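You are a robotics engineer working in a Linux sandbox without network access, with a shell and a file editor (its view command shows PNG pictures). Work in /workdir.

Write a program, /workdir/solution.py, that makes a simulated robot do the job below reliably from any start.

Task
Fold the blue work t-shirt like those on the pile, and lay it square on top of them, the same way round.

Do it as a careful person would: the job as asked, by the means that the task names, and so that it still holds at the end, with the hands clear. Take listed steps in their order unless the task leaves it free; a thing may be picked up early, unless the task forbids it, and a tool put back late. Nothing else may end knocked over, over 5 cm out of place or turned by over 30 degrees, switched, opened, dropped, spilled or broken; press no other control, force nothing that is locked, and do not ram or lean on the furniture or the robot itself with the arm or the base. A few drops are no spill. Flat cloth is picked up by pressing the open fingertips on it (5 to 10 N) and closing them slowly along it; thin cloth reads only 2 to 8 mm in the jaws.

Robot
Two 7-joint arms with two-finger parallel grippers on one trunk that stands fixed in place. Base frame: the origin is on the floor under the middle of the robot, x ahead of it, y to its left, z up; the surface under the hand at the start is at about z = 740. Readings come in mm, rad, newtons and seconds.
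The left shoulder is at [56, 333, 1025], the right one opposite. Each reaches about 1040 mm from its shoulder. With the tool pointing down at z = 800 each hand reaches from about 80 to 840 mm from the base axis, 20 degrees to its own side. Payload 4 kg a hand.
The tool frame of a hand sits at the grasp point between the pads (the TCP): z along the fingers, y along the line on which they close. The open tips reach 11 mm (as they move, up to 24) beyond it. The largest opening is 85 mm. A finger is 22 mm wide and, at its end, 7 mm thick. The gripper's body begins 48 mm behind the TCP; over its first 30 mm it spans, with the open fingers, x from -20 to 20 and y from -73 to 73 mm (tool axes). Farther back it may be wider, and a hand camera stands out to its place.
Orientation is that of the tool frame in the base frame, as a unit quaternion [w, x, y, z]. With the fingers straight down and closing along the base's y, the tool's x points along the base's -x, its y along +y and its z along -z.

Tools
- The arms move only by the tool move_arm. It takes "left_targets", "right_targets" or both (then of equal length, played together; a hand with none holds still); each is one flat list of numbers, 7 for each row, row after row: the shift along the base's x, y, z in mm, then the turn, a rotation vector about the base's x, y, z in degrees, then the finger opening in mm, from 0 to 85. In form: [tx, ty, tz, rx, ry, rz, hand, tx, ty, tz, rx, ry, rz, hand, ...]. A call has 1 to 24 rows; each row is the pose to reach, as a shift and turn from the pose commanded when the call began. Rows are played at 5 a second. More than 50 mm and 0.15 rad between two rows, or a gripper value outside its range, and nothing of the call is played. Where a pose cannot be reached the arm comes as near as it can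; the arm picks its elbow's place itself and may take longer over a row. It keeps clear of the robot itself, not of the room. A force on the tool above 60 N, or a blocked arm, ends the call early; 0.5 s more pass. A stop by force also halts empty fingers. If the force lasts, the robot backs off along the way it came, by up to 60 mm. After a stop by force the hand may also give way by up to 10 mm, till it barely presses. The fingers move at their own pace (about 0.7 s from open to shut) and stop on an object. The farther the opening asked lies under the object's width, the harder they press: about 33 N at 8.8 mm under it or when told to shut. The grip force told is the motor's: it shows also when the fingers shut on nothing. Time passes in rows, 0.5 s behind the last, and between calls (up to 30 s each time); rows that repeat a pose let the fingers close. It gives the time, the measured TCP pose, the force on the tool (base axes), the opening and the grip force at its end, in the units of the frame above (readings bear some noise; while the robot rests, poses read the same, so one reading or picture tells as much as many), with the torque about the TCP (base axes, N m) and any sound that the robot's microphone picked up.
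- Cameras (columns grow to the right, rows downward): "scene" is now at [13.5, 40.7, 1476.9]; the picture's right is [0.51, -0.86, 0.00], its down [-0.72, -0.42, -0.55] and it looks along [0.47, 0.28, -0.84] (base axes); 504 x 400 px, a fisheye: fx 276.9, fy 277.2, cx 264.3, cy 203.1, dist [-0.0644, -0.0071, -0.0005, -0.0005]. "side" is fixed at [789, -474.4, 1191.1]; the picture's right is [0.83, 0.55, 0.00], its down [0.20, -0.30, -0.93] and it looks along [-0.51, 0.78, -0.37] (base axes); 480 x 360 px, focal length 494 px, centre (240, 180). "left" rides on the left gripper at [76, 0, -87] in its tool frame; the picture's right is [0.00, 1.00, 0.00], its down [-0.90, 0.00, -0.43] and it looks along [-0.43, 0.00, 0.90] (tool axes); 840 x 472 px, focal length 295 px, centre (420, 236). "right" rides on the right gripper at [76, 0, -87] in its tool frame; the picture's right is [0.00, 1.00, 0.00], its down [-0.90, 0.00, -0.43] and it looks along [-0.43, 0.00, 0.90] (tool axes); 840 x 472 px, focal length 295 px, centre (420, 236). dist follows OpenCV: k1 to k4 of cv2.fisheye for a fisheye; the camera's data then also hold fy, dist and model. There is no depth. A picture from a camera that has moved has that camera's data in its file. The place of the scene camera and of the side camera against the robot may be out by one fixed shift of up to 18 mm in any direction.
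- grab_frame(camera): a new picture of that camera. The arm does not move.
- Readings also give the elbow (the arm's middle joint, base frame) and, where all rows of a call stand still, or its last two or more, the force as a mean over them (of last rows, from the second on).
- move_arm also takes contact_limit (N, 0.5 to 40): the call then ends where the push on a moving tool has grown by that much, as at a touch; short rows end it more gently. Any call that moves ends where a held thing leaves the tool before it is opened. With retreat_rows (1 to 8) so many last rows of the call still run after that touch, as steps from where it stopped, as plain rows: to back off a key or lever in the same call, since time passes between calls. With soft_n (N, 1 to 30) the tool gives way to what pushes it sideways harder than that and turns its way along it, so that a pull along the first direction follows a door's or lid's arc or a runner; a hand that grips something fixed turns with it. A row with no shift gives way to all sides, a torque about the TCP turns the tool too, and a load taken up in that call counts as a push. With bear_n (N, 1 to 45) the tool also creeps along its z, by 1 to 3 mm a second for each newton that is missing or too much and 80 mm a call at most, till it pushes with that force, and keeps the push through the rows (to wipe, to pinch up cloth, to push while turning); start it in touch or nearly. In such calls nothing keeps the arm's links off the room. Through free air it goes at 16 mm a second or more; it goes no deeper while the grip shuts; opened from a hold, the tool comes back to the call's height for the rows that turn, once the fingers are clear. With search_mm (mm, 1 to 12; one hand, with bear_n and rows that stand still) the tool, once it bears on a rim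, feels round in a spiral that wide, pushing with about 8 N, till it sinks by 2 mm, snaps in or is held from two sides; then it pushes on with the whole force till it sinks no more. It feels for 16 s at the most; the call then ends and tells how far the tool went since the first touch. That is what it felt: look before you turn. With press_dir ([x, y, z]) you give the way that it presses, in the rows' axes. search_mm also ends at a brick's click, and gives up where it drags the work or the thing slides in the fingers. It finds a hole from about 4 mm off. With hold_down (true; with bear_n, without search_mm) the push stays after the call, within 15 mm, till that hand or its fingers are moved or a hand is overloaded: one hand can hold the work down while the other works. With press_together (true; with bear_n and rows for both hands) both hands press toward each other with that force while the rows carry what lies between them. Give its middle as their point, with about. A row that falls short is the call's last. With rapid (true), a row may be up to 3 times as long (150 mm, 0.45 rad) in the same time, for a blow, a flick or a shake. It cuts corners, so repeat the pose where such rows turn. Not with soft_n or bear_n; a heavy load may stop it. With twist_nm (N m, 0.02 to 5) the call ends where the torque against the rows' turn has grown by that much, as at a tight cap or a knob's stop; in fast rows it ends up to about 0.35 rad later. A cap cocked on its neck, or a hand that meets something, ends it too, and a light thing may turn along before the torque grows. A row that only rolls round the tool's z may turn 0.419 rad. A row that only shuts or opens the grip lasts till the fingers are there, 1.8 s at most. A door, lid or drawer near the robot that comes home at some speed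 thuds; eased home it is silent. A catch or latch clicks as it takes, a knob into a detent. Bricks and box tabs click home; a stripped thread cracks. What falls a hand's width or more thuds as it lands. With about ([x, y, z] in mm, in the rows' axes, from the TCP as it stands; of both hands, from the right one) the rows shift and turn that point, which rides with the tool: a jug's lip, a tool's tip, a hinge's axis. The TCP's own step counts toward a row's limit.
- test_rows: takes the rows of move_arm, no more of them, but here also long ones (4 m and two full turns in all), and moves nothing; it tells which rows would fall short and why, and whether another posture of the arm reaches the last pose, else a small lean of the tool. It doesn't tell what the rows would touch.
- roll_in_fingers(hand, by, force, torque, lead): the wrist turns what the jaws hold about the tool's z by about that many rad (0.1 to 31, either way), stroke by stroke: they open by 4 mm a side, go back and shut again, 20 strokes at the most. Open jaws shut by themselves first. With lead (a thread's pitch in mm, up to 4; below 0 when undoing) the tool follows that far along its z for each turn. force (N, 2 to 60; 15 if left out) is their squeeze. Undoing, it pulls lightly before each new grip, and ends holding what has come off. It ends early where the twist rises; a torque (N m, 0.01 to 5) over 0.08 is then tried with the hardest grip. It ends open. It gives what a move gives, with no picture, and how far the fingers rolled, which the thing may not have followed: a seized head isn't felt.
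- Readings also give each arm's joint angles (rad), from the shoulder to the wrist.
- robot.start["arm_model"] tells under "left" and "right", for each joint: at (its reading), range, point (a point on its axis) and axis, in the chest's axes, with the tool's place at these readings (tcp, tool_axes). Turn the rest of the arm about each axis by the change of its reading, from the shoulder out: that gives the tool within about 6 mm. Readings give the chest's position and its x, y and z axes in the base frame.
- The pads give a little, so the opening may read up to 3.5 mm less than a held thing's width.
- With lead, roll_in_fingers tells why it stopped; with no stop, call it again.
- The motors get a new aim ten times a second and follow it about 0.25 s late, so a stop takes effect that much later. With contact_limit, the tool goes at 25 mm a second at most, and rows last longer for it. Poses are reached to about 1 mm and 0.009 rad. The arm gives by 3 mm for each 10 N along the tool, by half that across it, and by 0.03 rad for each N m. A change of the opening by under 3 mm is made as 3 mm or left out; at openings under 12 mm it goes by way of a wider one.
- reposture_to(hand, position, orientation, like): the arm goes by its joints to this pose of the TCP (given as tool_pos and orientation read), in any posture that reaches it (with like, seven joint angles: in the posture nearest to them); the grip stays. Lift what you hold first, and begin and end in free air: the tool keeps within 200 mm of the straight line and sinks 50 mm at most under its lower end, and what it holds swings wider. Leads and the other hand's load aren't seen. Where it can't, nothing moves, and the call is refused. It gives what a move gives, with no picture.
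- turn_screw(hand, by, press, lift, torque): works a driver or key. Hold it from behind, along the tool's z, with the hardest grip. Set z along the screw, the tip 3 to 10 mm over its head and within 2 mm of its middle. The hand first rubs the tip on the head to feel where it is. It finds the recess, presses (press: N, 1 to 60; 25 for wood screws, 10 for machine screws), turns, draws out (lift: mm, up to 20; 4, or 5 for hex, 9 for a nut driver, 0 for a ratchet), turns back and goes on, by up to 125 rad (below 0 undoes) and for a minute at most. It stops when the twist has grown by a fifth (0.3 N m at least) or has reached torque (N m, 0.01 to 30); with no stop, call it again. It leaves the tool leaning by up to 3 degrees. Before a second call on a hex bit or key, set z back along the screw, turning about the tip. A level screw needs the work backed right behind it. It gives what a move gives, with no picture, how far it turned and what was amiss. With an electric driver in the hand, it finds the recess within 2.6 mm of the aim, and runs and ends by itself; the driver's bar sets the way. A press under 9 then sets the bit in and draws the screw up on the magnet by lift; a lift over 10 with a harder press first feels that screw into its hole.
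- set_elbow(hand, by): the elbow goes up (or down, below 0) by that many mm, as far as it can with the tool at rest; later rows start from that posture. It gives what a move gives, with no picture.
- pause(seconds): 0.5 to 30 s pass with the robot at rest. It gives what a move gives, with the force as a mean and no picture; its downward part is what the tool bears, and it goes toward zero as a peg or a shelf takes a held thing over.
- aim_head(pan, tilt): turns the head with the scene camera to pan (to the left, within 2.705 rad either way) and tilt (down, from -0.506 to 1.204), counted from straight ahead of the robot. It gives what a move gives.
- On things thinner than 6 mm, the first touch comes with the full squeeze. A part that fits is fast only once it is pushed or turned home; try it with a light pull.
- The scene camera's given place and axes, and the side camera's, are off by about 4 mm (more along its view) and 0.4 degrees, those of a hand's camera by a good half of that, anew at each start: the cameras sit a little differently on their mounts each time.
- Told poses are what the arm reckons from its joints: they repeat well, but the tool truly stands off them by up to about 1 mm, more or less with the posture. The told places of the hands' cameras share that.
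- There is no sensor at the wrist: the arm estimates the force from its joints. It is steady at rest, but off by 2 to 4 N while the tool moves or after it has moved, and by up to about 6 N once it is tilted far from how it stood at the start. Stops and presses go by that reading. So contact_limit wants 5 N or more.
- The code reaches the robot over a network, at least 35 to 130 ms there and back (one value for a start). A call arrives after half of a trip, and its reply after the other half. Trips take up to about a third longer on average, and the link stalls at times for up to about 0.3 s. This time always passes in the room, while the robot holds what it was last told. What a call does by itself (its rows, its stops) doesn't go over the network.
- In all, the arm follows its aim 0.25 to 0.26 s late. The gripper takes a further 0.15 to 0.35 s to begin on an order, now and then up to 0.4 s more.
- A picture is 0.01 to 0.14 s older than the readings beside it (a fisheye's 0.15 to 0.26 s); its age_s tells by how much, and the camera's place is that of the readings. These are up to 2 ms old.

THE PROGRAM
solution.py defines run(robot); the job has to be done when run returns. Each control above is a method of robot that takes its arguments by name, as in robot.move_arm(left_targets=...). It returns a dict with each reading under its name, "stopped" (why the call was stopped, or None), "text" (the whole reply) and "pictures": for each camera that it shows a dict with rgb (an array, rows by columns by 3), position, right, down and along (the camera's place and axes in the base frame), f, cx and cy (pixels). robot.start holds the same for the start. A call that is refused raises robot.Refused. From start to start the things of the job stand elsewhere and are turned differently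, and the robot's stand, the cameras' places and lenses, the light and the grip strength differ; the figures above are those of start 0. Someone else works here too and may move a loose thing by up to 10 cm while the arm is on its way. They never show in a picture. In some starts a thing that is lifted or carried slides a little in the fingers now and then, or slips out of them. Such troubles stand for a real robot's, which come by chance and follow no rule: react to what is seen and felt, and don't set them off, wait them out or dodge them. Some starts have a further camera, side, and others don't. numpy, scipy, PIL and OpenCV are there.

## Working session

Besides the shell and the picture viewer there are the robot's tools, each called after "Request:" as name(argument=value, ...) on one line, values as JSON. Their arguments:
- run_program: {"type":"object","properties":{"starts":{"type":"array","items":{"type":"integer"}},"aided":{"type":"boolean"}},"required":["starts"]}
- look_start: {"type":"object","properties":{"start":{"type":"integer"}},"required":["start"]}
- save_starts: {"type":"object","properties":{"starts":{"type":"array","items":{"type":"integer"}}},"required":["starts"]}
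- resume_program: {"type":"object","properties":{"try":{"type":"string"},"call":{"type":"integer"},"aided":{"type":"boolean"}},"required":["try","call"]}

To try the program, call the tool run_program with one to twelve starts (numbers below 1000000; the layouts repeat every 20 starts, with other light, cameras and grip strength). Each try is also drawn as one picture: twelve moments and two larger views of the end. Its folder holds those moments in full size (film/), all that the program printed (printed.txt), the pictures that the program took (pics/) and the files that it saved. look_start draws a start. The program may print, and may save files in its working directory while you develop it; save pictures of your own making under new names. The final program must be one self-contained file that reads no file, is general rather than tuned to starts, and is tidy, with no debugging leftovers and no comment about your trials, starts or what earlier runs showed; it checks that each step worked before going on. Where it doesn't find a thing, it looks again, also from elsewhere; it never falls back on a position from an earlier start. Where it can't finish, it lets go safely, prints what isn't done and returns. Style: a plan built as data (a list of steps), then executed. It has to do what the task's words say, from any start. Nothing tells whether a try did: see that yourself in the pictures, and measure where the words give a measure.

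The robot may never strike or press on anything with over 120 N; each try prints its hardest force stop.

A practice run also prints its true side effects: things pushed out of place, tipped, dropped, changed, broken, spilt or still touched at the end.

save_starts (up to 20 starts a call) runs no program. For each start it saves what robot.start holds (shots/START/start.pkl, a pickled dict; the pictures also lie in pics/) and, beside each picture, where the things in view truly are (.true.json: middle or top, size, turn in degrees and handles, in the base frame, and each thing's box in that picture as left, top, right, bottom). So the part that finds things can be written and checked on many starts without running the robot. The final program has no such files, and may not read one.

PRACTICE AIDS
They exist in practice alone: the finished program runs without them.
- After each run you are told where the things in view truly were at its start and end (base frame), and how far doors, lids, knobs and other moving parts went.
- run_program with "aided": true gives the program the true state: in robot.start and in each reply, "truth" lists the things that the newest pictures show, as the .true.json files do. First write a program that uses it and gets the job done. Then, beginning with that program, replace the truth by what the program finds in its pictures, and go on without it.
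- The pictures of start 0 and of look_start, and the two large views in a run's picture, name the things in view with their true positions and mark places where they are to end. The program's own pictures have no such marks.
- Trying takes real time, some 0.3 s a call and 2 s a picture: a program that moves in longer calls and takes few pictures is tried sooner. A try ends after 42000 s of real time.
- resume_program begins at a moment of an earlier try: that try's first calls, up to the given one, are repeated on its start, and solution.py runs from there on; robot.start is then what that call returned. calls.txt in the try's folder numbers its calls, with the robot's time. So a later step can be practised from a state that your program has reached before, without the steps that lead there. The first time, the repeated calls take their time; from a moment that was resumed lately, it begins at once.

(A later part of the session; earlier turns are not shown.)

View /workdir/v/m.png

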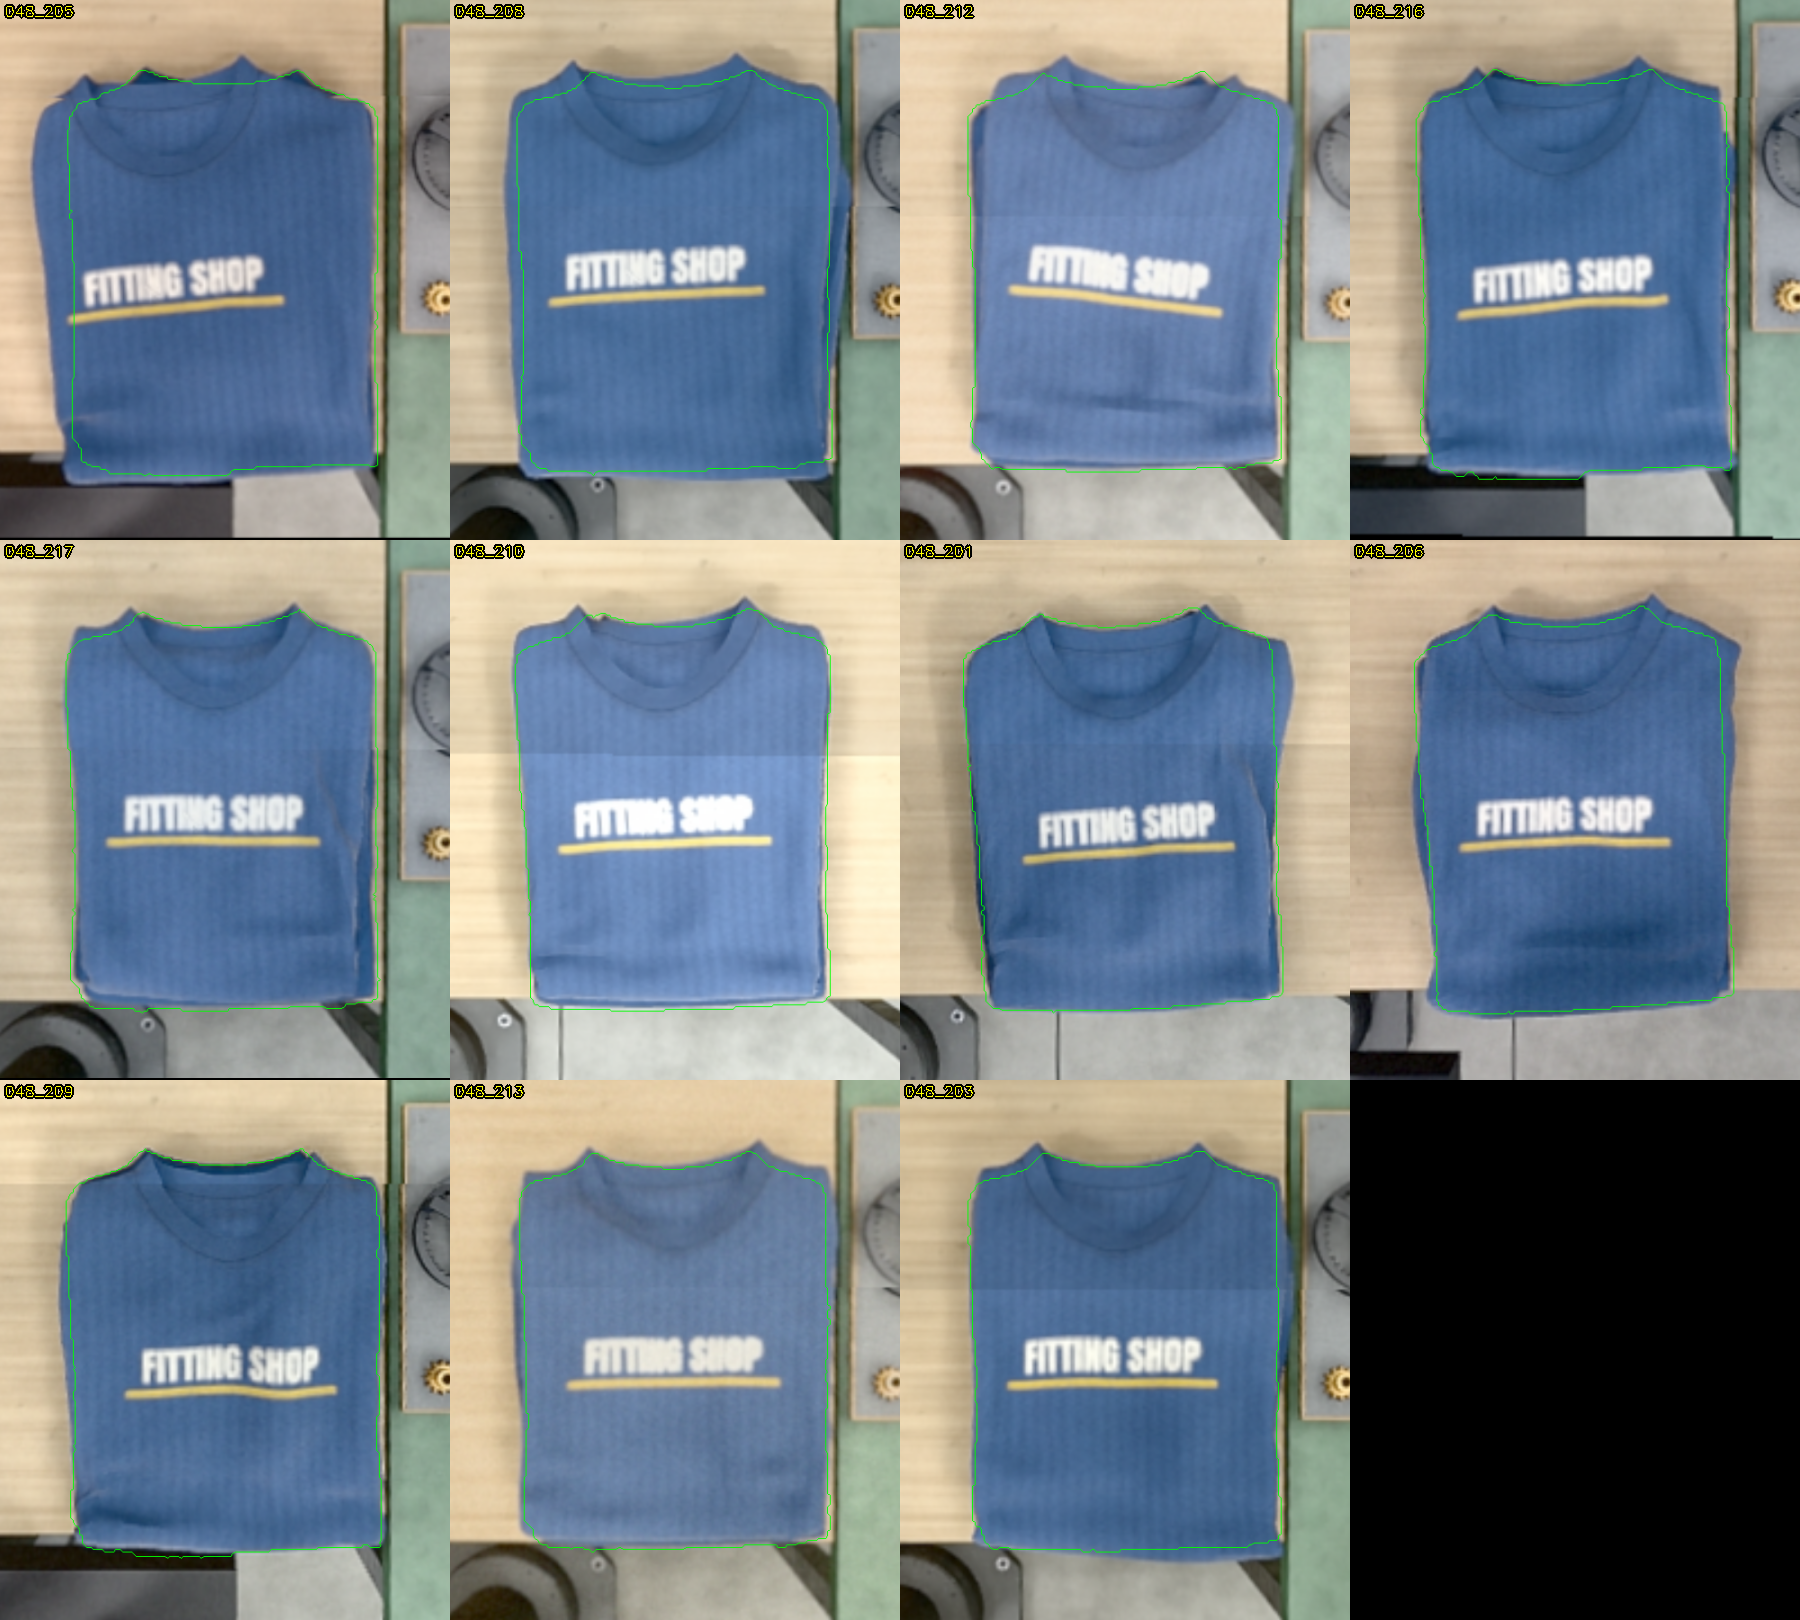

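```bash
cd /workdir; cp solution.py old/solution_052.py; for f in a_base b_vision c_steps; do cp src/$f.py old/${f}_052.py; done; diff old/solution_048.py solution.py
```

```text
299a300,304
>     def straighten(self, hand):
>         """Takes the twist out of an arm that stands in free air, so that its elbow keeps to its own side."""
>         with suppress(Trouble):
>             self.unwind(hand, self.at[hand], [-SIDE[hand] * np.radians(bearing(hand, self.tip(hand)))] + EASY_POSTURE[1:])
> 
896c901,904
<     fold_in(job, frame.moved(0, offset, heading((LENGTH, offset))), -175, 150, half_width(job), dict.fromkeys(HANDS, 8))
---
>     frame, half = frame.moved(0, offset, heading((LENGTH, offset))), half_width(job)
>     fold_in(job, frame, -175, 150, half, dict.fromkeys(HANDS, 8))
>     if job.shirt.across(frame, -115, 40).min() > half - 25:     # the line still runs down the middle
>         fold_in(job, frame, -115, 150, half)                    # a shoulder may not have come along
961a970
>         job.arms.straighten("right")
```

Request:
run_program(starts=[238,239,225,224,235,227,231,234,220,222,229,226])

```text
start 238: the program ran to its end; ended at 390 s after 184 calls; force stops 0; side effects: none; picture: runs/052_start238/film.png
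truly, at the start (base frame, mm): blue work t-shirt middle [492.0, -370.0, 777.0], its own corners (two of the hem, then the upper outer ends) [[399.0, -423.0, 742.0], [481.0, -337.0, 742.0], [385.0, -269.0, 741.0], [451.0, -432.0, 741.0]], the middle of its top edge [584.0, -253.0, 742.0], 14% lying open; brush pot middle [536.0, 95.0, 765.0], turned -90.0 degrees; red towel middle [383.0, 197.0, 767.0], its own corners [[353.0, 218.0, 745.0], [309.0, 95.0, 745.0], [459.0, 153.0, 768.0], [477.0, 314.0, 741.0]], 25% lying open; steel tray middle [347.0, 187.0, 752.0], turned -90.0 degrees; pot brush middle [634.0, 105.0, 802.0], turned -90.0 degrees; pot strainer middle [520.0, 191.0, 760.0], turned -90.0 degrees; brush block middle [634.0, 105.0, 753.0], turned -90.0 degrees; dust lid middle [608.0, 187.0, 750.0], turned -90.0 degrees; pot funnel middle [520.0, 273.0, 762.0], turned -90.0 degrees
truly, at the end (base frame, mm): blue work t-shirt middle [373.0, -747.0, 792.0], its own corners (two of the hem, then the upper outer ends) [[518.0, -673.0, 785.0], [530.0, -863.0, 785.0], [452.0, -822.0, 790.0], [455.0, -686.0, 789.0]], the middle of its top edge [549.0, -743.0, 781.0], 27% lying open
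step: find the pile, the shirt and the free table
step: open the shirt by its sleeves
step: lay it out face down
step: fold in the sleeves
step: bring the hem on to the table
step: fold in the lower sides
step: draw the side seams straight
step: tuck in what sticks out
step: fold it in half
step: turn it round on the table
step: bring the pile within reach
step: lay the shirt on the pile
step: check how it lies
step: put the pile back in its place
done

start 239: the program ran to its end; ended at 460 s after 209 calls; force stops 0; side effects: none; picture: runs/052_start239/film.png
truly, at the start (base frame, mm): blue work t-shirt middle [469.0, -403.0, 777.0], its own corners (two of the hem, then the upper outer ends) [[364.0, -421.0, 742.0], [470.0, -369.0, 742.0], [403.0, -272.0, 741.0], [409.0, -448.0, 741.0]], the middle of its top edge [595.0, -326.0, 742.0], 14% lying open; pot brush middle [634.0, 55.0, 802.0], turned -90.0 degrees; brush pot middle [536.0, 45.0, 765.0], turned -90.0 degrees; brush block middle [634.0, 55.0, 753.0], turned -90.0 degrees; pot strainer middle [520.0, 141.0, 760.0], turned -90.0 degrees; brush pot leaflet middle [791.0, 72.0, 873.0], turned -90.0 degrees; dust lid middle [608.0, 137.0, 750.0], turned -90.0 degrees; red towel middle [383.0, 147.0, 767.0], its own corners [[353.0, 168.0, 745.0], [309.0, 45.0, 745.0], [459.0, 103.0, 768.0], [477.0, 264.0, 741.0]], 25% lying open; pot funnel middle [520.0, 223.0, 762.0], turned -90.0 degrees; steel tray middle [347.0, 137.0, 752.0], turned -90.0 degrees
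truly, at the end (base frame, mm): blue work t-shirt middle [361.0, -770.0, 791.0], its own corners (two of the hem, then the upper outer ends) [[505.0, -634.0, 782.0], [530.0, -850.0, 784.0], [427.0, -838.0, 793.0], [401.0, -654.0, 789.0]], the middle of its top edge [536.0, -751.0, 781.0], 29% lying open
step: find the pile, the shirt and the free table
step: open the shirt by its sleeves
step: lay it out face down
step: fold in the sleeves
step: bring the hem on to the table
step: fold in the lower sides
step: draw the side seams straight
step: tuck in what sticks out
step: fold it in half
step: turn it round on the table
step: bring the pile within reach
step: lay the shirt on the pile
step: check how it lies
step: put the pile back in its place
done

start 225: the program ran to its end; ended at 333 s after 159 calls; force stops 0; side effects: none; picture: runs/052_start225/film.png
truly, at the start (base frame, mm): blue work t-shirt middle [483.0, 57.0, 777.0], its own corners (two of the hem, then the upper outer ends) [[392.0, 1.0, 742.0], [472.0, 88.0, 742.0], [374.0, 154.0, 741.0], [444.0, -7.0, 741.0]], the middle of its top edge [572.0, 175.0, 742.0], 14% lying open; pot brush middle [634.0, 405.0, 802.0], turned -90.0 degrees; brush pot middle [536.0, 395.0, 765.0], turned -90.0 degrees; folded blue t-shirt middle [381.0, -452.0, 769.0], turned -89.0 degrees; brush block middle [634.0, 405.0, 753.0], turned -90.0 degrees; folded blue t-shirt middle [398.0, -447.0, 749.0], turned -91.0 degrees; pot strainer middle [520.0, 491.0, 760.0], turned -90.0 degrees; brush pot leaflet middle [791.0, 422.0, 873.0], turned -90.0 degrees; dust lid middle [608.0, 487.0, 750.0], turned -90.0 degrees; red towel middle [382.0, 497.0, 767.0], its own corners [[353.0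, 518.0, 745.0], [309.0, 395.0, 745.0], [459.0, 453.0, 768.0], [477.0, 615.0, 741.0]], 25% lying open; steel tray middle [347.0, 487.0, 752.0], turned -90.0 degrees
truly, at the end (base frame, mm): blue work t-shirt middle [351.0, -452.0, 793.0], its own corners (two of the hem, then the upper outer ends) [[479.0, -393.0, 781.0], [484.0, -547.0, 784.0], [446.0, -495.0, 793.0], [438.0, -376.0, 795.0]], the middle of its top edge [540.0, -445.0, 781.0], 28% lying open; red towel middle [382.0, 497.0, 767.0], its own corners [[353.0, 518.0, 745.0], [309.0, 395.0, 745.0], [459.0, 453.0, 768.0], [477.0, 615.0, 741.0]], 25% lying open; pot funnel middle [520.0, 573.0, 762.0], turned -90.0 degrees; steel tray middle [347.0, 487.0, 752.0], turned -90.0 degrees; pot strainer middle [520.0, 491.0, 760.0], turned -90.0 degrees; pot brush middle [634.0, 405.0, 802.0], turned -90.0 degrees; dust lid middle [608.0, 487.0, 750.0], turned -90.0 degrees; brush pot middle [536.0, 395.0, 765.0], turned -90.0 degrees
step: find the pile, the shirt and the free table
step: open the shirt by its sleeves
step: lay it out face down
step: fold in the sleeves
step: bring the hem on to the table
step: fold in the lower sides
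step: draw the side seams straight
step: tuck in what sticks out
step: fold it in half
step: turn it round on the table
step: bring the pile within reach
step: lay the shirt on the pile
step: check how it lies
step: put the pile back in its place
done

start 224: the program ran to its end; ended at 334 s after 160 calls; force stops 0; side effects: none; picture: runs/052_start224/film.png
truly, at the start (base frame, mm): blue work t-shirt middle [431.0, -21.0, 777.0], its own corners (two of the hem, then the upper outer ends) [[344.0, -82.0, 742.0], [418.0, 11.0, 742.0], [317.0, 70.0, 741.0], [397.0, -86.0, 741.0]], the middle of its top edge [513.0, 103.0, 742.0], 14% lying open; folded blue t-shirt middle [381.0, -452.0, 769.0], turned -89.0 degrees; folded blue t-shirt middle [398.0, -447.0, 749.0], turned -91.0 degrees; pot brush middle [634.0, 405.0, 802.0], turned -90.0 degrees; brush pot middle [536.0, 395.0, 765.0], turned -90.0 degrees
truly, at the end (base frame, mm): blue work t-shirt middle [365.0, -452.0, 793.0], its own corners (two of the hem, then the upper outer ends) [[511.0, -372.0, 792.0], [509.0, -546.0, 785.0], [450.0, -513.0, 796.0], [452.0, -416.0, 791.0]], the middle of its top edge [544.0, -450.0, 781.0], 28% lying open; red towel middle [383.0, 497.0, 767.0], its own corners [[353.0, 518.0, 745.0], [309.0, 395.0, 745.0], [459.0, 453.0, 768.0], [477.0, 614.0, 741.0]], 25% lying open; pot funnel middle [520.0, 573.0, 762.0], turned -90.0 degrees; steel tray middle [347.0, 487.0, 752.0], turned -90.0 degrees; pot strainer middle [520.0, 491.0, 760.0], turned -90.0 degrees; pot brush middle [634.0, 405.0, 802.0], turned -90.0 degrees; dust lid middle [608.0, 487.0, 750.0], turned -90.0 degrees; brush pot middle [536.0, 395.0, 765.0], turned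 -90.0 degrees
step: find the pile, the shirt and the free table
step: open the shirt by its sleeves
step: lay it out face down
step: fold in the sleeves
step: bring the hem on to the table
step: fold in the lower sides
step: draw the side seams straight
step: tuck in what sticks out
step: fold it in half
step: turn it round on the table
step: bring the pile within reach
step: lay the shirt on the pile
step: check how it lies
step: put the pile back in its place
done

start 235: the program ran to its end; ended at 418 s after 191 calls; force stops 0; side effects: none; picture: runs/052_start235/film.png
truly, at the start (base frame, mm): blue work t-shirt middle [611.0, -512.0, 777.0], its own corners (two of the hem, then the upper outer ends) [[508.0, -539.0, 742.0], [610.0, -478.0, 742.0], [536.0, -387.0, 741.0], [556.0, -562.0, 741.0]], the middle of its top edge [732.0, -425.0, 742.0], 14% lying open; steel tray middle [497.0, 37.0, 752.0], turned -90.0 degrees; red towel middle [533.0, 47.0, 767.0], its own corners [[503.0, 68.0, 745.0], [459.0, -55.0, 745.0], [609.0, 3.0, 768.0], [627.0, 164.0, 741.0]], 25% lying open; pot strainer middle [670.0, 41.0, 760.0], turned -90.0 degrees; brush pot middle [686.0, -55.0, 765.0], turned -90.0 degrees; pot funnel middle [670.0, 123.0, 762.0], turned -90.0 degrees; pot brush middle [784.0, -45.0, 802.0], turned -90.0 degrees
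truly, at the end (base frame, mm): blue work t-shirt middle [519.0, -892.0, 793.0], its own corners (two of the hem, then the upper outer ends) [[654.0, -817.0, 797.0], [665.0, -1023.0, 784.0], [593.0, -985.0, 806.0], [577.0, -818.0, 795.0]], the middle of its top edge [693.0, -903.0, 781.0], 29% lying open
step: find the pile, the shirt and the free table
step: open the shirt by its sleeves
step: lay it out face down
step: fold in the sleeves
step: bring the hem on to the table
step: fold in the lower sides
step: draw the side seams straight
step: tuck in what sticks out
step: fold it in half
step: turn it round on the table
step: bring the pile within reach
step: lay the shirt on the pile
step: check how it lies
step: put the pile back in its place
done

start 227: the program ran to its end; ended at 373 s after 182 calls; force stops 0; side effects: none; picture: runs/052_start227/film.png
truly, at the start (base frame, mm): blue work t-shirt middle [539.0, -268.0, 777.0], its own corners (two of the hem, then the upper outer ends) [[459.0, -338.0, 742.0], [523.0, -239.0, 742.0], [416.0, -190.0, 741.0], [512.0, -337.0, 741.0]], the middle of its top edge [608.0, -137.0, 742.0], 14% lying open; folded blue t-shirt middle [431.0, -702.0, 769.0], turned -89.0 degrees; red towel middle [432.0, 247.0, 767.0], its own corners [[403.0, 268.0, 745.0], [359.0, 145.0, 745.0], [509.0, 203.0, 768.0], [527.0, 365.0, 741.0]], 25% lying open; steel tray middle [397.0, 237.0, 752.0], turned -90.0 degrees; folded blue t-shirt middle [448.0, -697.0, 749.0], turned -91.0 degrees; brush pot middle [586.0, 145.0, 765.0], turned -90.0 degrees; pot brush middle [684.0, 155.0, 802.0], turned -90.0 degrees; pot strainer middle [570.0, 241.0, 760.0], turned -90.0 degrees; brush block middle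 [684.0, 155.0, 753.0], turned -90.0 degrees
truly, at the end (base frame, mm): blue work t-shirt middle [409.0, -684.0, 791.0], its own corners (two of the hem, then the upper outer ends) [[535.0, -639.0, 781.0], [555.0, -747.0, 786.0], [500.0, -771.0, 794.0], [489.0, -606.0, 797.0]], the middle of its top edge [598.0, -664.0, 781.0], 29% lying open
step: find the pile, the shirt and the free table
step: open the shirt by its sleeves
step: lay it out face down
step: fold in the sleeves
step: bring the hem on to the table
step: fold in the lower sides
step: draw the side seams straight
step: tuck in what sticks out
step: fold it in half
step: turn it round on the table
step: bring the pile within reach
step: lay the shirt on the pile
step: check how it lies
step: put the pile back in its place
done

start 231: the program ran to its end; ended at 436 s after 199 calls; force stops 0; side effects: none; picture: runs/052_start231/film.png
truly, at the start (base frame, mm): blue work t-shirt middle [570.0, 46.0, 777.0], its own corners (two of the hem, then the upper outer ends) [[464.0, 48.0, 742.0], [578.0, 79.0, 742.0], [531.0, 187.0, 741.0], [503.0, 13.0, 741.0]], the middle of its top edge [709.0, 98.0, 742.0], 14% lying open; folded blue t-shirt middle [481.0, -352.0, 769.0], turned -89.0 degrees; folded blue t-shirt middle [498.0, -347.0, 749.0], turned -91.0 degrees; brush pot middle [636.0, 495.0, 765.0], turned -90.0 degrees; red towel middle [483.0, 597.0, 767.0], its own corners [[453.0, 618.0, 745.0], [409.0, 495.0, 745.0], [559.0, 553.0, 768.0], [577.0, 714.0, 741.0]], 25% lying open; steel tray middle [447.0, 587.0, 752.0], turned -90.0 degrees; pot brush middle [734.0, 505.0, 802.0], turned -90.0 degrees; pot strainer middle [620.0, 591.0, 760.0], turned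 -90.0 degrees
truly, at the end (base frame, mm): blue work t-shirt middle [460.0, -349.0, 794.0], its own corners (two of the hem, then the upper outer ends) [[574.0, -307.0, 781.0], [594.0, -428.0, 791.0], [544.0, -431.0, 806.0], [527.0, -274.0, 796.0]], the middle of its top edge [647.0, -342.0, 781.0], 28% lying open; red towel middle [483.0, 597.0, 767.0], its own corners [[453.0, 618.0, 745.0], [409.0, 495.0, 745.0], [559.0, 553.0, 768.0], [577.0, 714.0, 741.0]], 25% lying open; steel tray middle [447.0, 587.0, 752.0], turned -90.0 degrees; pot funnel middle [620.0, 673.0, 762.0], turned -90.0 degrees; pot strainer middle [620.0, 591.0, 760.0], turned -90.0 degrees
step: find the pile, the shirt and the free table
step: open the shirt by its sleeves
step: lay it out face down
step: fold in the sleeves
step: bring the hem on to the table
step: fold in the lower sides
step: draw the side seams straight
step: tuck in what sticks out
step: fold it in half
step: turn it round on the table
step: bring the pile within reach
step: lay the shirt on the pile
step: check how it lies
step: put the pile back in its place
done

start 234: the program ran to its end; ended at 503 s after 241 calls; force stops 0; side effects: none; picture: runs/052_start234/film.png
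truly, at the start (base frame, mm): blue work t-shirt middle [448.0, 8.0, 777.0], its own corners (two of the hem, then the upper outer ends) [[342.0, 12.0, 742.0], [456.0, 41.0, 742.0], [411.0, 149.0, 741.0], [381.0, -24.0, 741.0]], the middle of its top edge [588.0, 57.0, 742.0], 15% lying open; brush pot middle [536.0, 395.0, 765.0], turned -90.0 degrees; pot brush middle [634.0, 405.0, 802.0], turned -90.0 degrees; folded blue t-shirt middle [381.0, -452.0, 769.0], turned -89.0 degrees; folded blue t-shirt middle [398.0, -447.0, 749.0], turned -91.0 degrees
truly, at the end (base frame, mm): blue work t-shirt middle [365.0, -449.0, 792.0], its own corners (two of the hem, then the upper outer ends) [[507.0, -388.0, 795.0], [516.0, -543.0, 786.0], [444.0, -514.0, 794.0], [433.0, -417.0, 790.0]], the middle of its top edge [546.0, -445.0, 781.0], 29% lying open; red towel middle [383.0, 497.0, 767.0], its own corners [[353.0, 518.0, 745.0], [309.0, 395.0, 745.0], [459.0, 453.0, 768.0], [477.0, 614.0, 741.0]], 25% lying open; pot funnel middle [520.0, 573.0, 762.0], turned -90.0 degrees; steel tray middle [347.0, 487.0, 752.0], turned -90.0 degrees; pot strainer middle [520.0, 491.0, 760.0], turned -90.0 degrees; pot brush middle [634.0, 405.0, 802.0], turned -90.0 degrees; dust lid middle [608.0, 487.0, 750.0], turned -90.0 degrees; brush pot middle [536.0, 395.0, 765.0], turned -90.0 degrees
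step: find the pile, the shirt and the free table
step: open the shirt by its sleeves
step: lay it out face down
step: fold in the sleeves
step: bring the hem on to the table
step: fold in the lower sides
step: draw the side seams straight
step: tuck in what sticks out
step: fold it in half
step: turn it round on the table
step: bring the pile within reach
step: lay the shirt on the pile
step: check how it lies
step: put the pile back in its place
done

start 220: the program ran to its end; ended at 629 s after 310 calls; force stops 0; side effects: none; picture: runs/052_start220/film.png
truly, at the start (base frame, mm): blue work t-shirt middle [571.0, 43.0, 777.0], its own corners (two of the hem, then the upper outer ends) [[466.0, 22.0, 742.0], [571.0, 77.0, 742.0], [502.0, 172.0, 741.0], [513.0, -3.0, 741.0]], the middle of its top edge [696.0, 124.0, 742.0], 14% lying open; folded blue t-shirt middle [481.0, -352.0, 769.0], turned -89.0 degrees; folded blue t-shirt middle [498.0, -347.0, 749.0], turned -91.0 degrees; brush pot middle [636.0, 495.0, 765.0], turned -90.0 degrees; pot brush middle [734.0, 505.0, 802.0], turned -90.0 degrees; red towel middle [482.0, 597.0, 767.0], its own corners [[453.0, 618.0, 745.0], [409.0, 495.0, 745.0], [559.0, 553.0, 768.0], [577.0, 715.0, 741.0]], 25% lying open
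truly, at the end (base frame, mm): blue work t-shirt middle [443.0, -343.0, 795.0], its own corners (two of the hem, then the upper outer ends) [[541.0, -254.0, 784.0], [544.0, -417.0, 782.0], [555.0, -419.0, 786.0], [498.0, -314.0, 804.0]], the middle of its top edge [653.0, -337.0, 781.0], 28% lying open; red towel middle [482.0, 597.0, 767.0], its own corners [[453.0, 618.0, 745.0], [409.0, 495.0, 745.0], [559.0, 553.0, 768.0], [577.0, 715.0, 741.0]], 25% lying open; steel tray middle [447.0, 587.0, 752.0], turned -90.0 degrees; pot funnel middle [620.0, 673.0, 762.0], turned -90.0 degrees; pot strainer middle [620.0, 591.0, 760.0], turned -90.0 degrees
step: find the pile, the shirt and the free table
step: open the shirt by its sleeves
step: lay it out face down
trouble: the cloth did not come into the fingers
step: lay it out face down
trouble: the cloth did not come into the fingers
step: lay it out face down
step: fold in the sleeves
step: bring the hem on to the table
step: fold in the lower sides
step: draw the side seams straight
step: tuck in what sticks out
step: fold it in half
step: turn it round on the table
step: bring the pile within reach
step: lay the shirt on the pile
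step: check how it lies
step: put the pile back in its place
not done: an edge of the shirt lies 29 mm off the pile's

start 222: the program ran to its end; ended at 428 s after 197 calls; force stops 0; side effects: none; picture: runs/052_start222/film.png
truly, at the start (base frame, mm): blue work t-shirt middle [539.0, -83.0, 777.0], its own corners (two of the hem, then the upper outer ends) [[453.0, -147.0, 742.0], [525.0, -53.0, 742.0], [421.0, 4.0, 741.0], [506.0, -150.0, 741.0]], the middle of its top edge [617.0, 43.0, 742.0], 14% lying open; folded blue t-shirt middle [431.0, -502.0, 769.0], turned -89.0 degrees; folded blue t-shirt middle [448.0, -497.0, 749.0], turned -91.0 degrees; brush pot middle [586.0, 345.0, 765.0], turned -90.0 degrees; pot brush middle [684.0, 355.0, 802.0], turned -90.0 degrees
truly, at the end (base frame, mm): blue work t-shirt middle [417.0, -503.0, 792.0], its own corners (two of the hem, then the upper outer ends) [[540.0, -464.0, 788.0], [554.0, -596.0, 792.0], [498.0, -586.0, 791.0], [463.0, -444.0, 801.0]], the middle of its top edge [599.0, -495.0, 781.0], 28% lying open; red towel middle [432.0, 447.0, 767.0], its own corners [[403.0, 468.0, 745.0], [359.0, 345.0, 745.0], [509.0, 403.0, 768.0], [527.0, 565.0, 741.0]], 25% lying open; pot funnel middle [570.0, 523.0, 762.0], turned -90.0 degrees; steel tray middle [397.0, 437.0, 752.0], turned -90.0 degrees; pot strainer middle [570.0, 441.0, 760.0], turned -90.0 degrees
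step: find the pile, the shirt and the free table
step: open the shirt by its sleeves
step: lay it out face down
step: fold in the sleeves
step: bring the hem on to the table
step: fold in the lower sides
step: draw the side seams straight
step: tuck in what sticks out
step: fold it in half
step: turn it round on the table
step: bring the pile within reach
step: lay the shirt on the pile
step: check how it lies
step: put the pile back in its place
done

start 229: the program ran to its end; ended at 333 s after 158 calls; force stops 0; side effects: none; picture: runs/052_start229/film.png
truly, at the start (base frame, mm): blue work t-shirt middle [423.0, 28.0, 777.0], its own corners (two of the hem, then the upper outer ends) [[323.0, -9.0, 742.0], [418.0, 61.0, 742.0], [335.0, 144.0, 741.0], [373.0, -27.0, 741.0]], the middle of its top edge [534.0, 127.0, 742.0], 14% lying open; folded blue t-shirt middle [381.0, -452.0, 769.0], turned -89.0 degrees; folded blue t-shirt middle [398.0, -447.0, 749.0], turned -91.0 degrees; pot brush middle [634.0, 405.0, 802.0], turned -90.0 degrees
truly, at the end (base frame, mm): blue work t-shirt middle [364.0, -450.0, 795.0], its own corners (two of the hem, then the upper outer ends) [[518.0, -410.0, 789.0], [503.0, -573.0, 797.0], [451.0, -496.0, 801.0], [430.0, -403.0, 797.0]], the middle of its top edge [544.0, -413.0, 783.0], 28% lying open; red towel middle [383.0, 497.0, 767.0], its own corners [[353.0, 518.0, 745.0], [309.0, 395.0, 745.0], [459.0, 453.0, 768.0], [477.0, 614.0, 741.0]], 25% lying open; pot funnel middle [520.0, 573.0, 762.0], turned -90.0 degrees; steel tray middle [347.0, 487.0, 752.0], turned -90.0 degrees; pot strainer middle [520.0, 491.0, 760.0], turned -90.0 degrees; pot brush middle [634.0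, 405.0, 802.0], turned -90.0 degrees; dust lid middle [608.0, 487.0, 750.0], turned -90.0 degrees; brush pot middle [536.0, 395.0, 765.0], turned -90.0 degrees
step: find the pile, the shirt and the free table
step: open the shirt by its sleeves
step: lay it out face down
step: fold in the sleeves
step: bring the hem on to the table
step: fold in the lower sides
step: draw the side seams straight
step: tuck in what sticks out
step: fold it in half
step: turn it round on the table
step: bring the pile within reach
step: lay the shirt on the pile
step: check how it lies
step: put the pile back in its place
done

start 226: the program ran to its end; ended at 468 s after 212 calls; force stops 0; side effects: none; picture: runs/052_start226/film.png
truly, at the start (base frame, mm): blue work t-shirt middle [579.0, -406.0, 777.0], its own corners (two of the hem, then the upper outer ends) [[477.0, -437.0, 742.0], [576.0, -373.0, 742.0], [498.0, -284.0, 741.0], [525.0, -458.0, 741.0]], the middle of its top edge [695.0, -314.0, 742.0], 14% lying open; brush pot middle [586.0, 45.0, 765.0], turned -90.0 degrees; pot brush middle [684.0, 55.0, 802.0], turned -90.0 degrees; red towel middle [433.0, 147.0, 767.0], its own corners [[403.0, 168.0, 745.0], [359.0, 45.0, 745.0], [509.0, 103.0, 768.0], [527.0, 264.0, 741.0]], 25% lying open; steel tray middle [397.0, 137.0, 752.0], turned -90.0 degrees; pot strainer middle [570.0, 141.0, 760.0], turned -90.0 degrees; brush block middle [684.0, 55.0, 753.0], turned -90.0 degrees; dust lid middle [658.0, 137.0, 750.0], turned -90.0 degrees
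truly, at the end (base frame, mm): blue work t-shirt middle [407.0, -800.0, 793.0], its own corners (two of the hem, then the upper outer ends) [[533.0, -763.0, 787.0], [547.0, -908.0, 781.0], [466.0, -915.0, 789.0], [481.0, -740.0, 791.0]], the middle of its top edge [586.0, -803.0, 781.0], 29% lying open
step: find the pile, the shirt and the free table
step: open the shirt by its sleeves
step: lay it out face down
step: fold in the sleeves
step: bring the hem on to the table
step: fold in the lower sides
step: draw the side seams straight
step: tuck in what sticks out
step: fold it in half
step: turn it round on the table
step: bring the pile within reach
step: lay the shirt on the pile
step: check how it lies
step: put the pile back in its place
done
```

```bash
cd /workdir; cmp solution.py old/solution_052.py && echo same; C=4 W=450 python3 dev/place.py 052_238 052_239 052_225 052_224 052_235 052_227 052_231 052_234 052_220 052_222 052_229 052_226
```

```text
same
052_238 pile 357x272 +1.1 end 363x271 | beyond: far +9 near -5 left -2 right +6 | near edge r/l -6/-6 | bar [ 15. -10.] -2.1 
052_239 pile 361x275 +3.1 end 368x296 | beyond: far +12 near +1 left +21 right +4 | near edge r/l -7/-2 | bar [ 316. -631.] +7.9 
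052_225 pile 363x278 +1.5 end 372x280 | beyond: far -2 near +14 left -0 right +7 | near edge r/l +8/+12 | bar [  2. -10.] +1.6 
052_224 pile 362x277 +1.7 end 366x287 | beyond: far +2 near -1 left +1 right +10 | near edge r/l +0/+0 | bar [ 10. -23.] -1.2 
052_235 pile 353x281 +0.0 end 355x297 | beyond: far +4 near -2 left +10 right +14 | near edge r/l -3/+1 | bar [  5. -37.] +0.2 
052_227 pile 357x272 +1.5 end 371x282 | beyond: far +7 near +8 left +11 right -4 | near edge r/l +4/+10 | bar [9. 5.] -0.5 
052_231 pile 356x271 +1.1 end 370x271 | beyond: far +7 near +11 left +1 right +2 | near edge r/l +6/+10 | bar [13.  2.] -0.1 
052_234 pile 362x276 +1.7 end 365x290 | beyond: far +2 near +0 left +5 right +9 | near edge r/l +2/-2 | bar [ 9. -6.] +1.2 
052_220 pile 356x273 +1.1 end 395x262 | beyond: far +12 near +27 left -6 right -4 | near edge r/l +22/+30 | bar [16. 10.] -1.8 
052_222 pile 356x273 +0.4 end 362x275 | beyond: far +6 near -0 left -0 right +18 | near edge r/l -2/+0 | bar [10. 23.] -1.5 
052_229 pile 360x273 +1.5 end 375x275 | beyond: far +7 near +3 left +2 right +6 | near edge r/l -0/+4 | bar [ 6. -4.] +6.5 
052_226 pile 355x272 +3.1 end 360x293 | beyond: far +6 near -2 left +12 right +10 | near edge r/l -3/-1 | bar [ 6. -8.] -6.2 
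```

View /workdir/v/m.png

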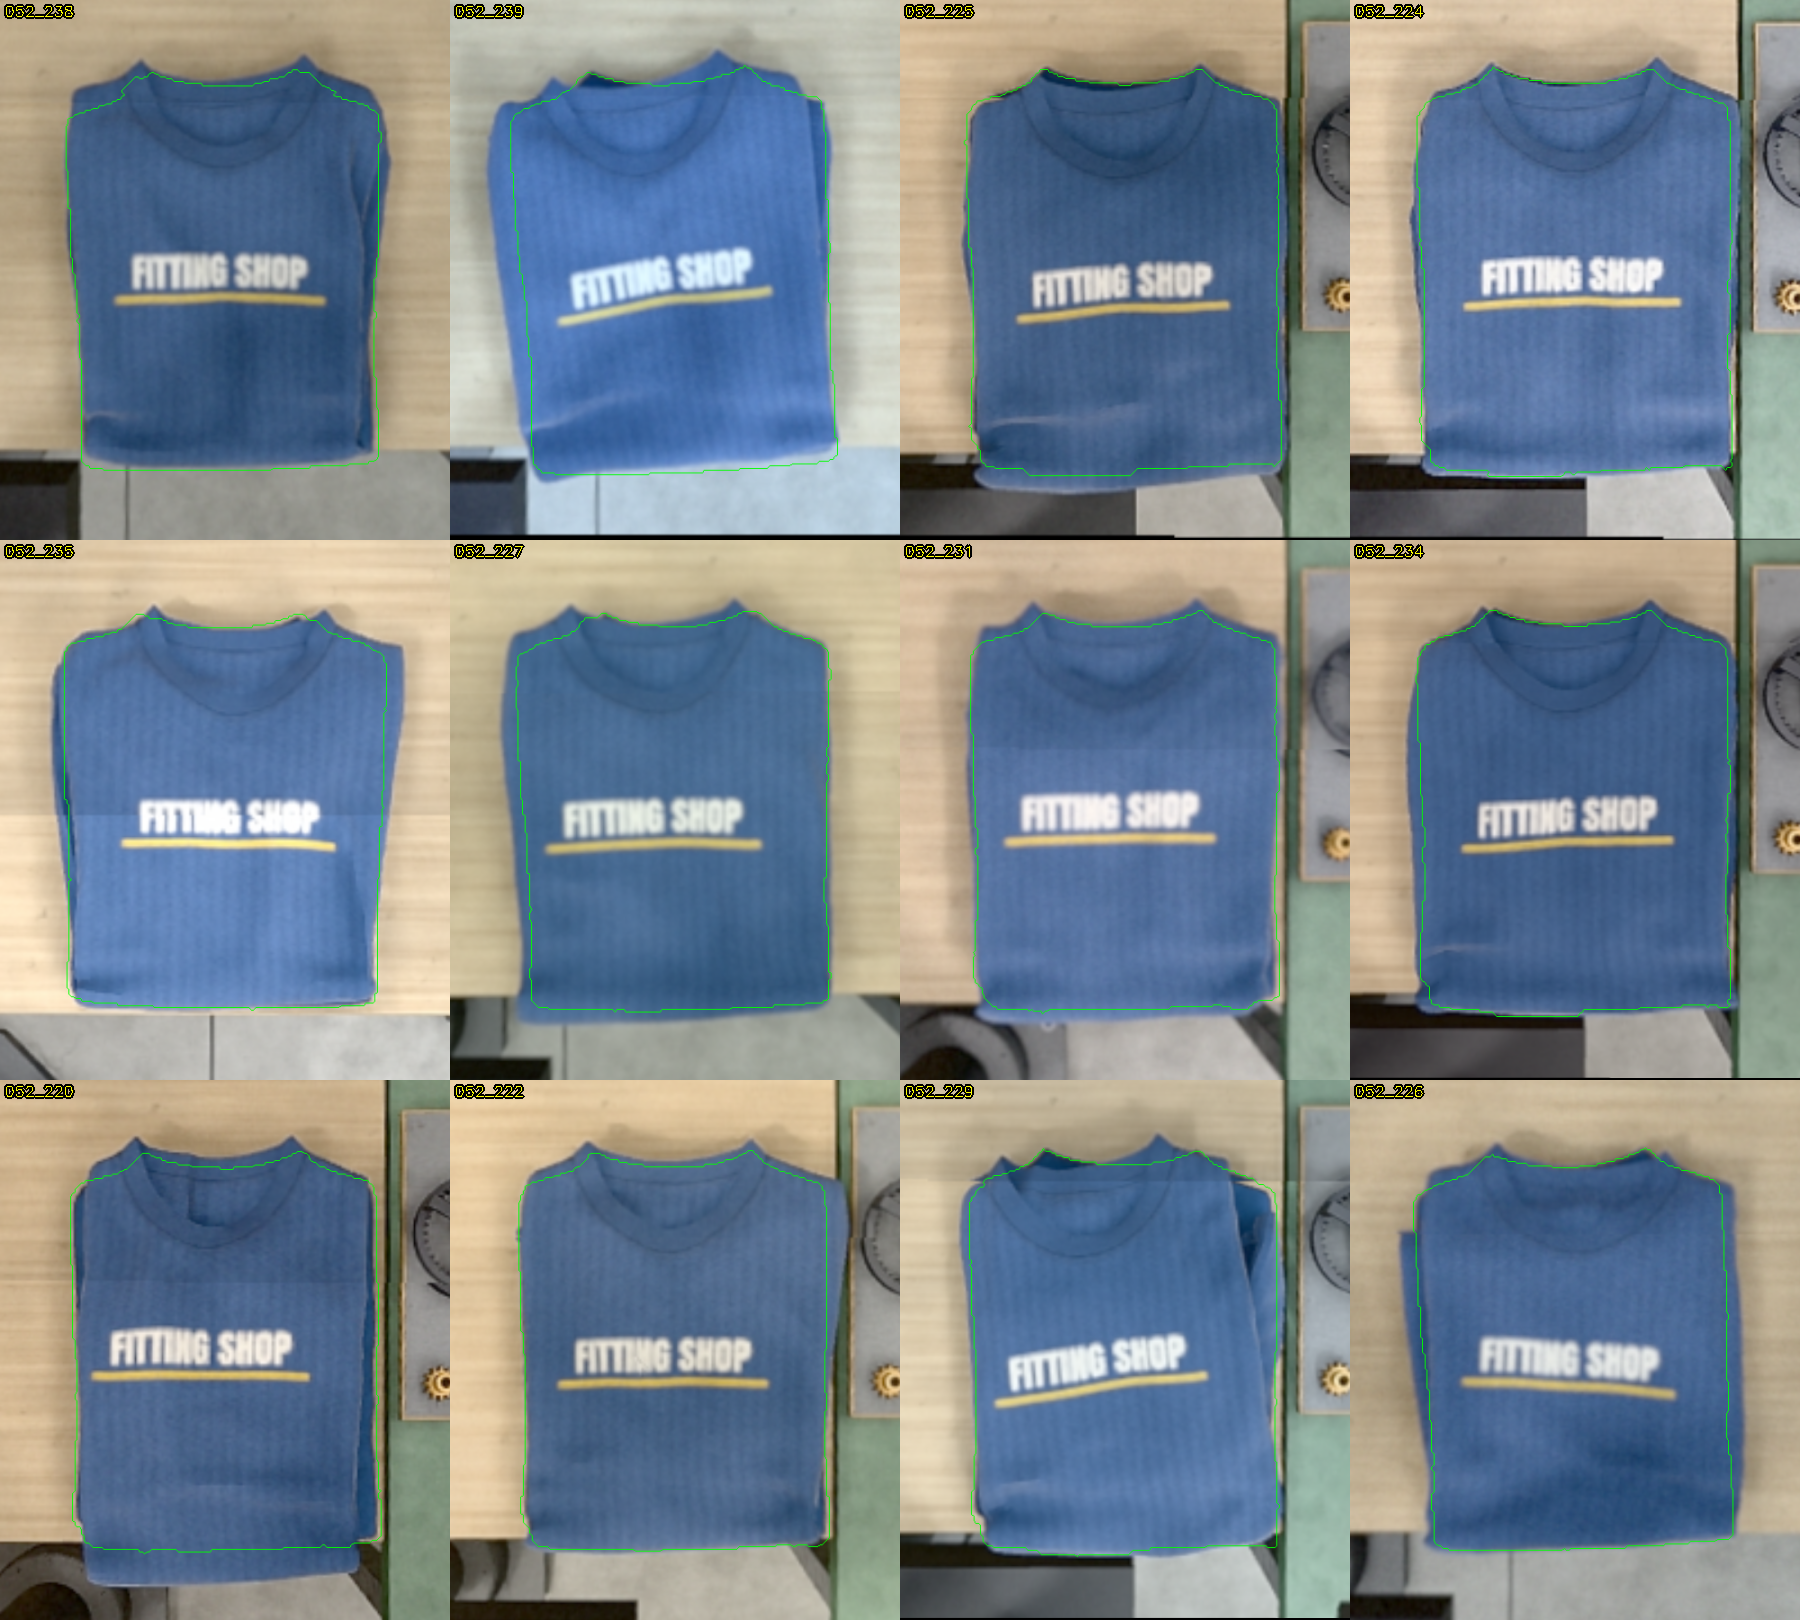

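```bash
cd /workdir; PAD=1 python3 dev/looks.py 052 6 320 229:4:16 239:4:16; cp v/m.png v/a.png; PAD=1 python3 dev/looks.py 052 6 320 220:3:27; cp v/m.png v/b.png
```

```text
(no output)
```

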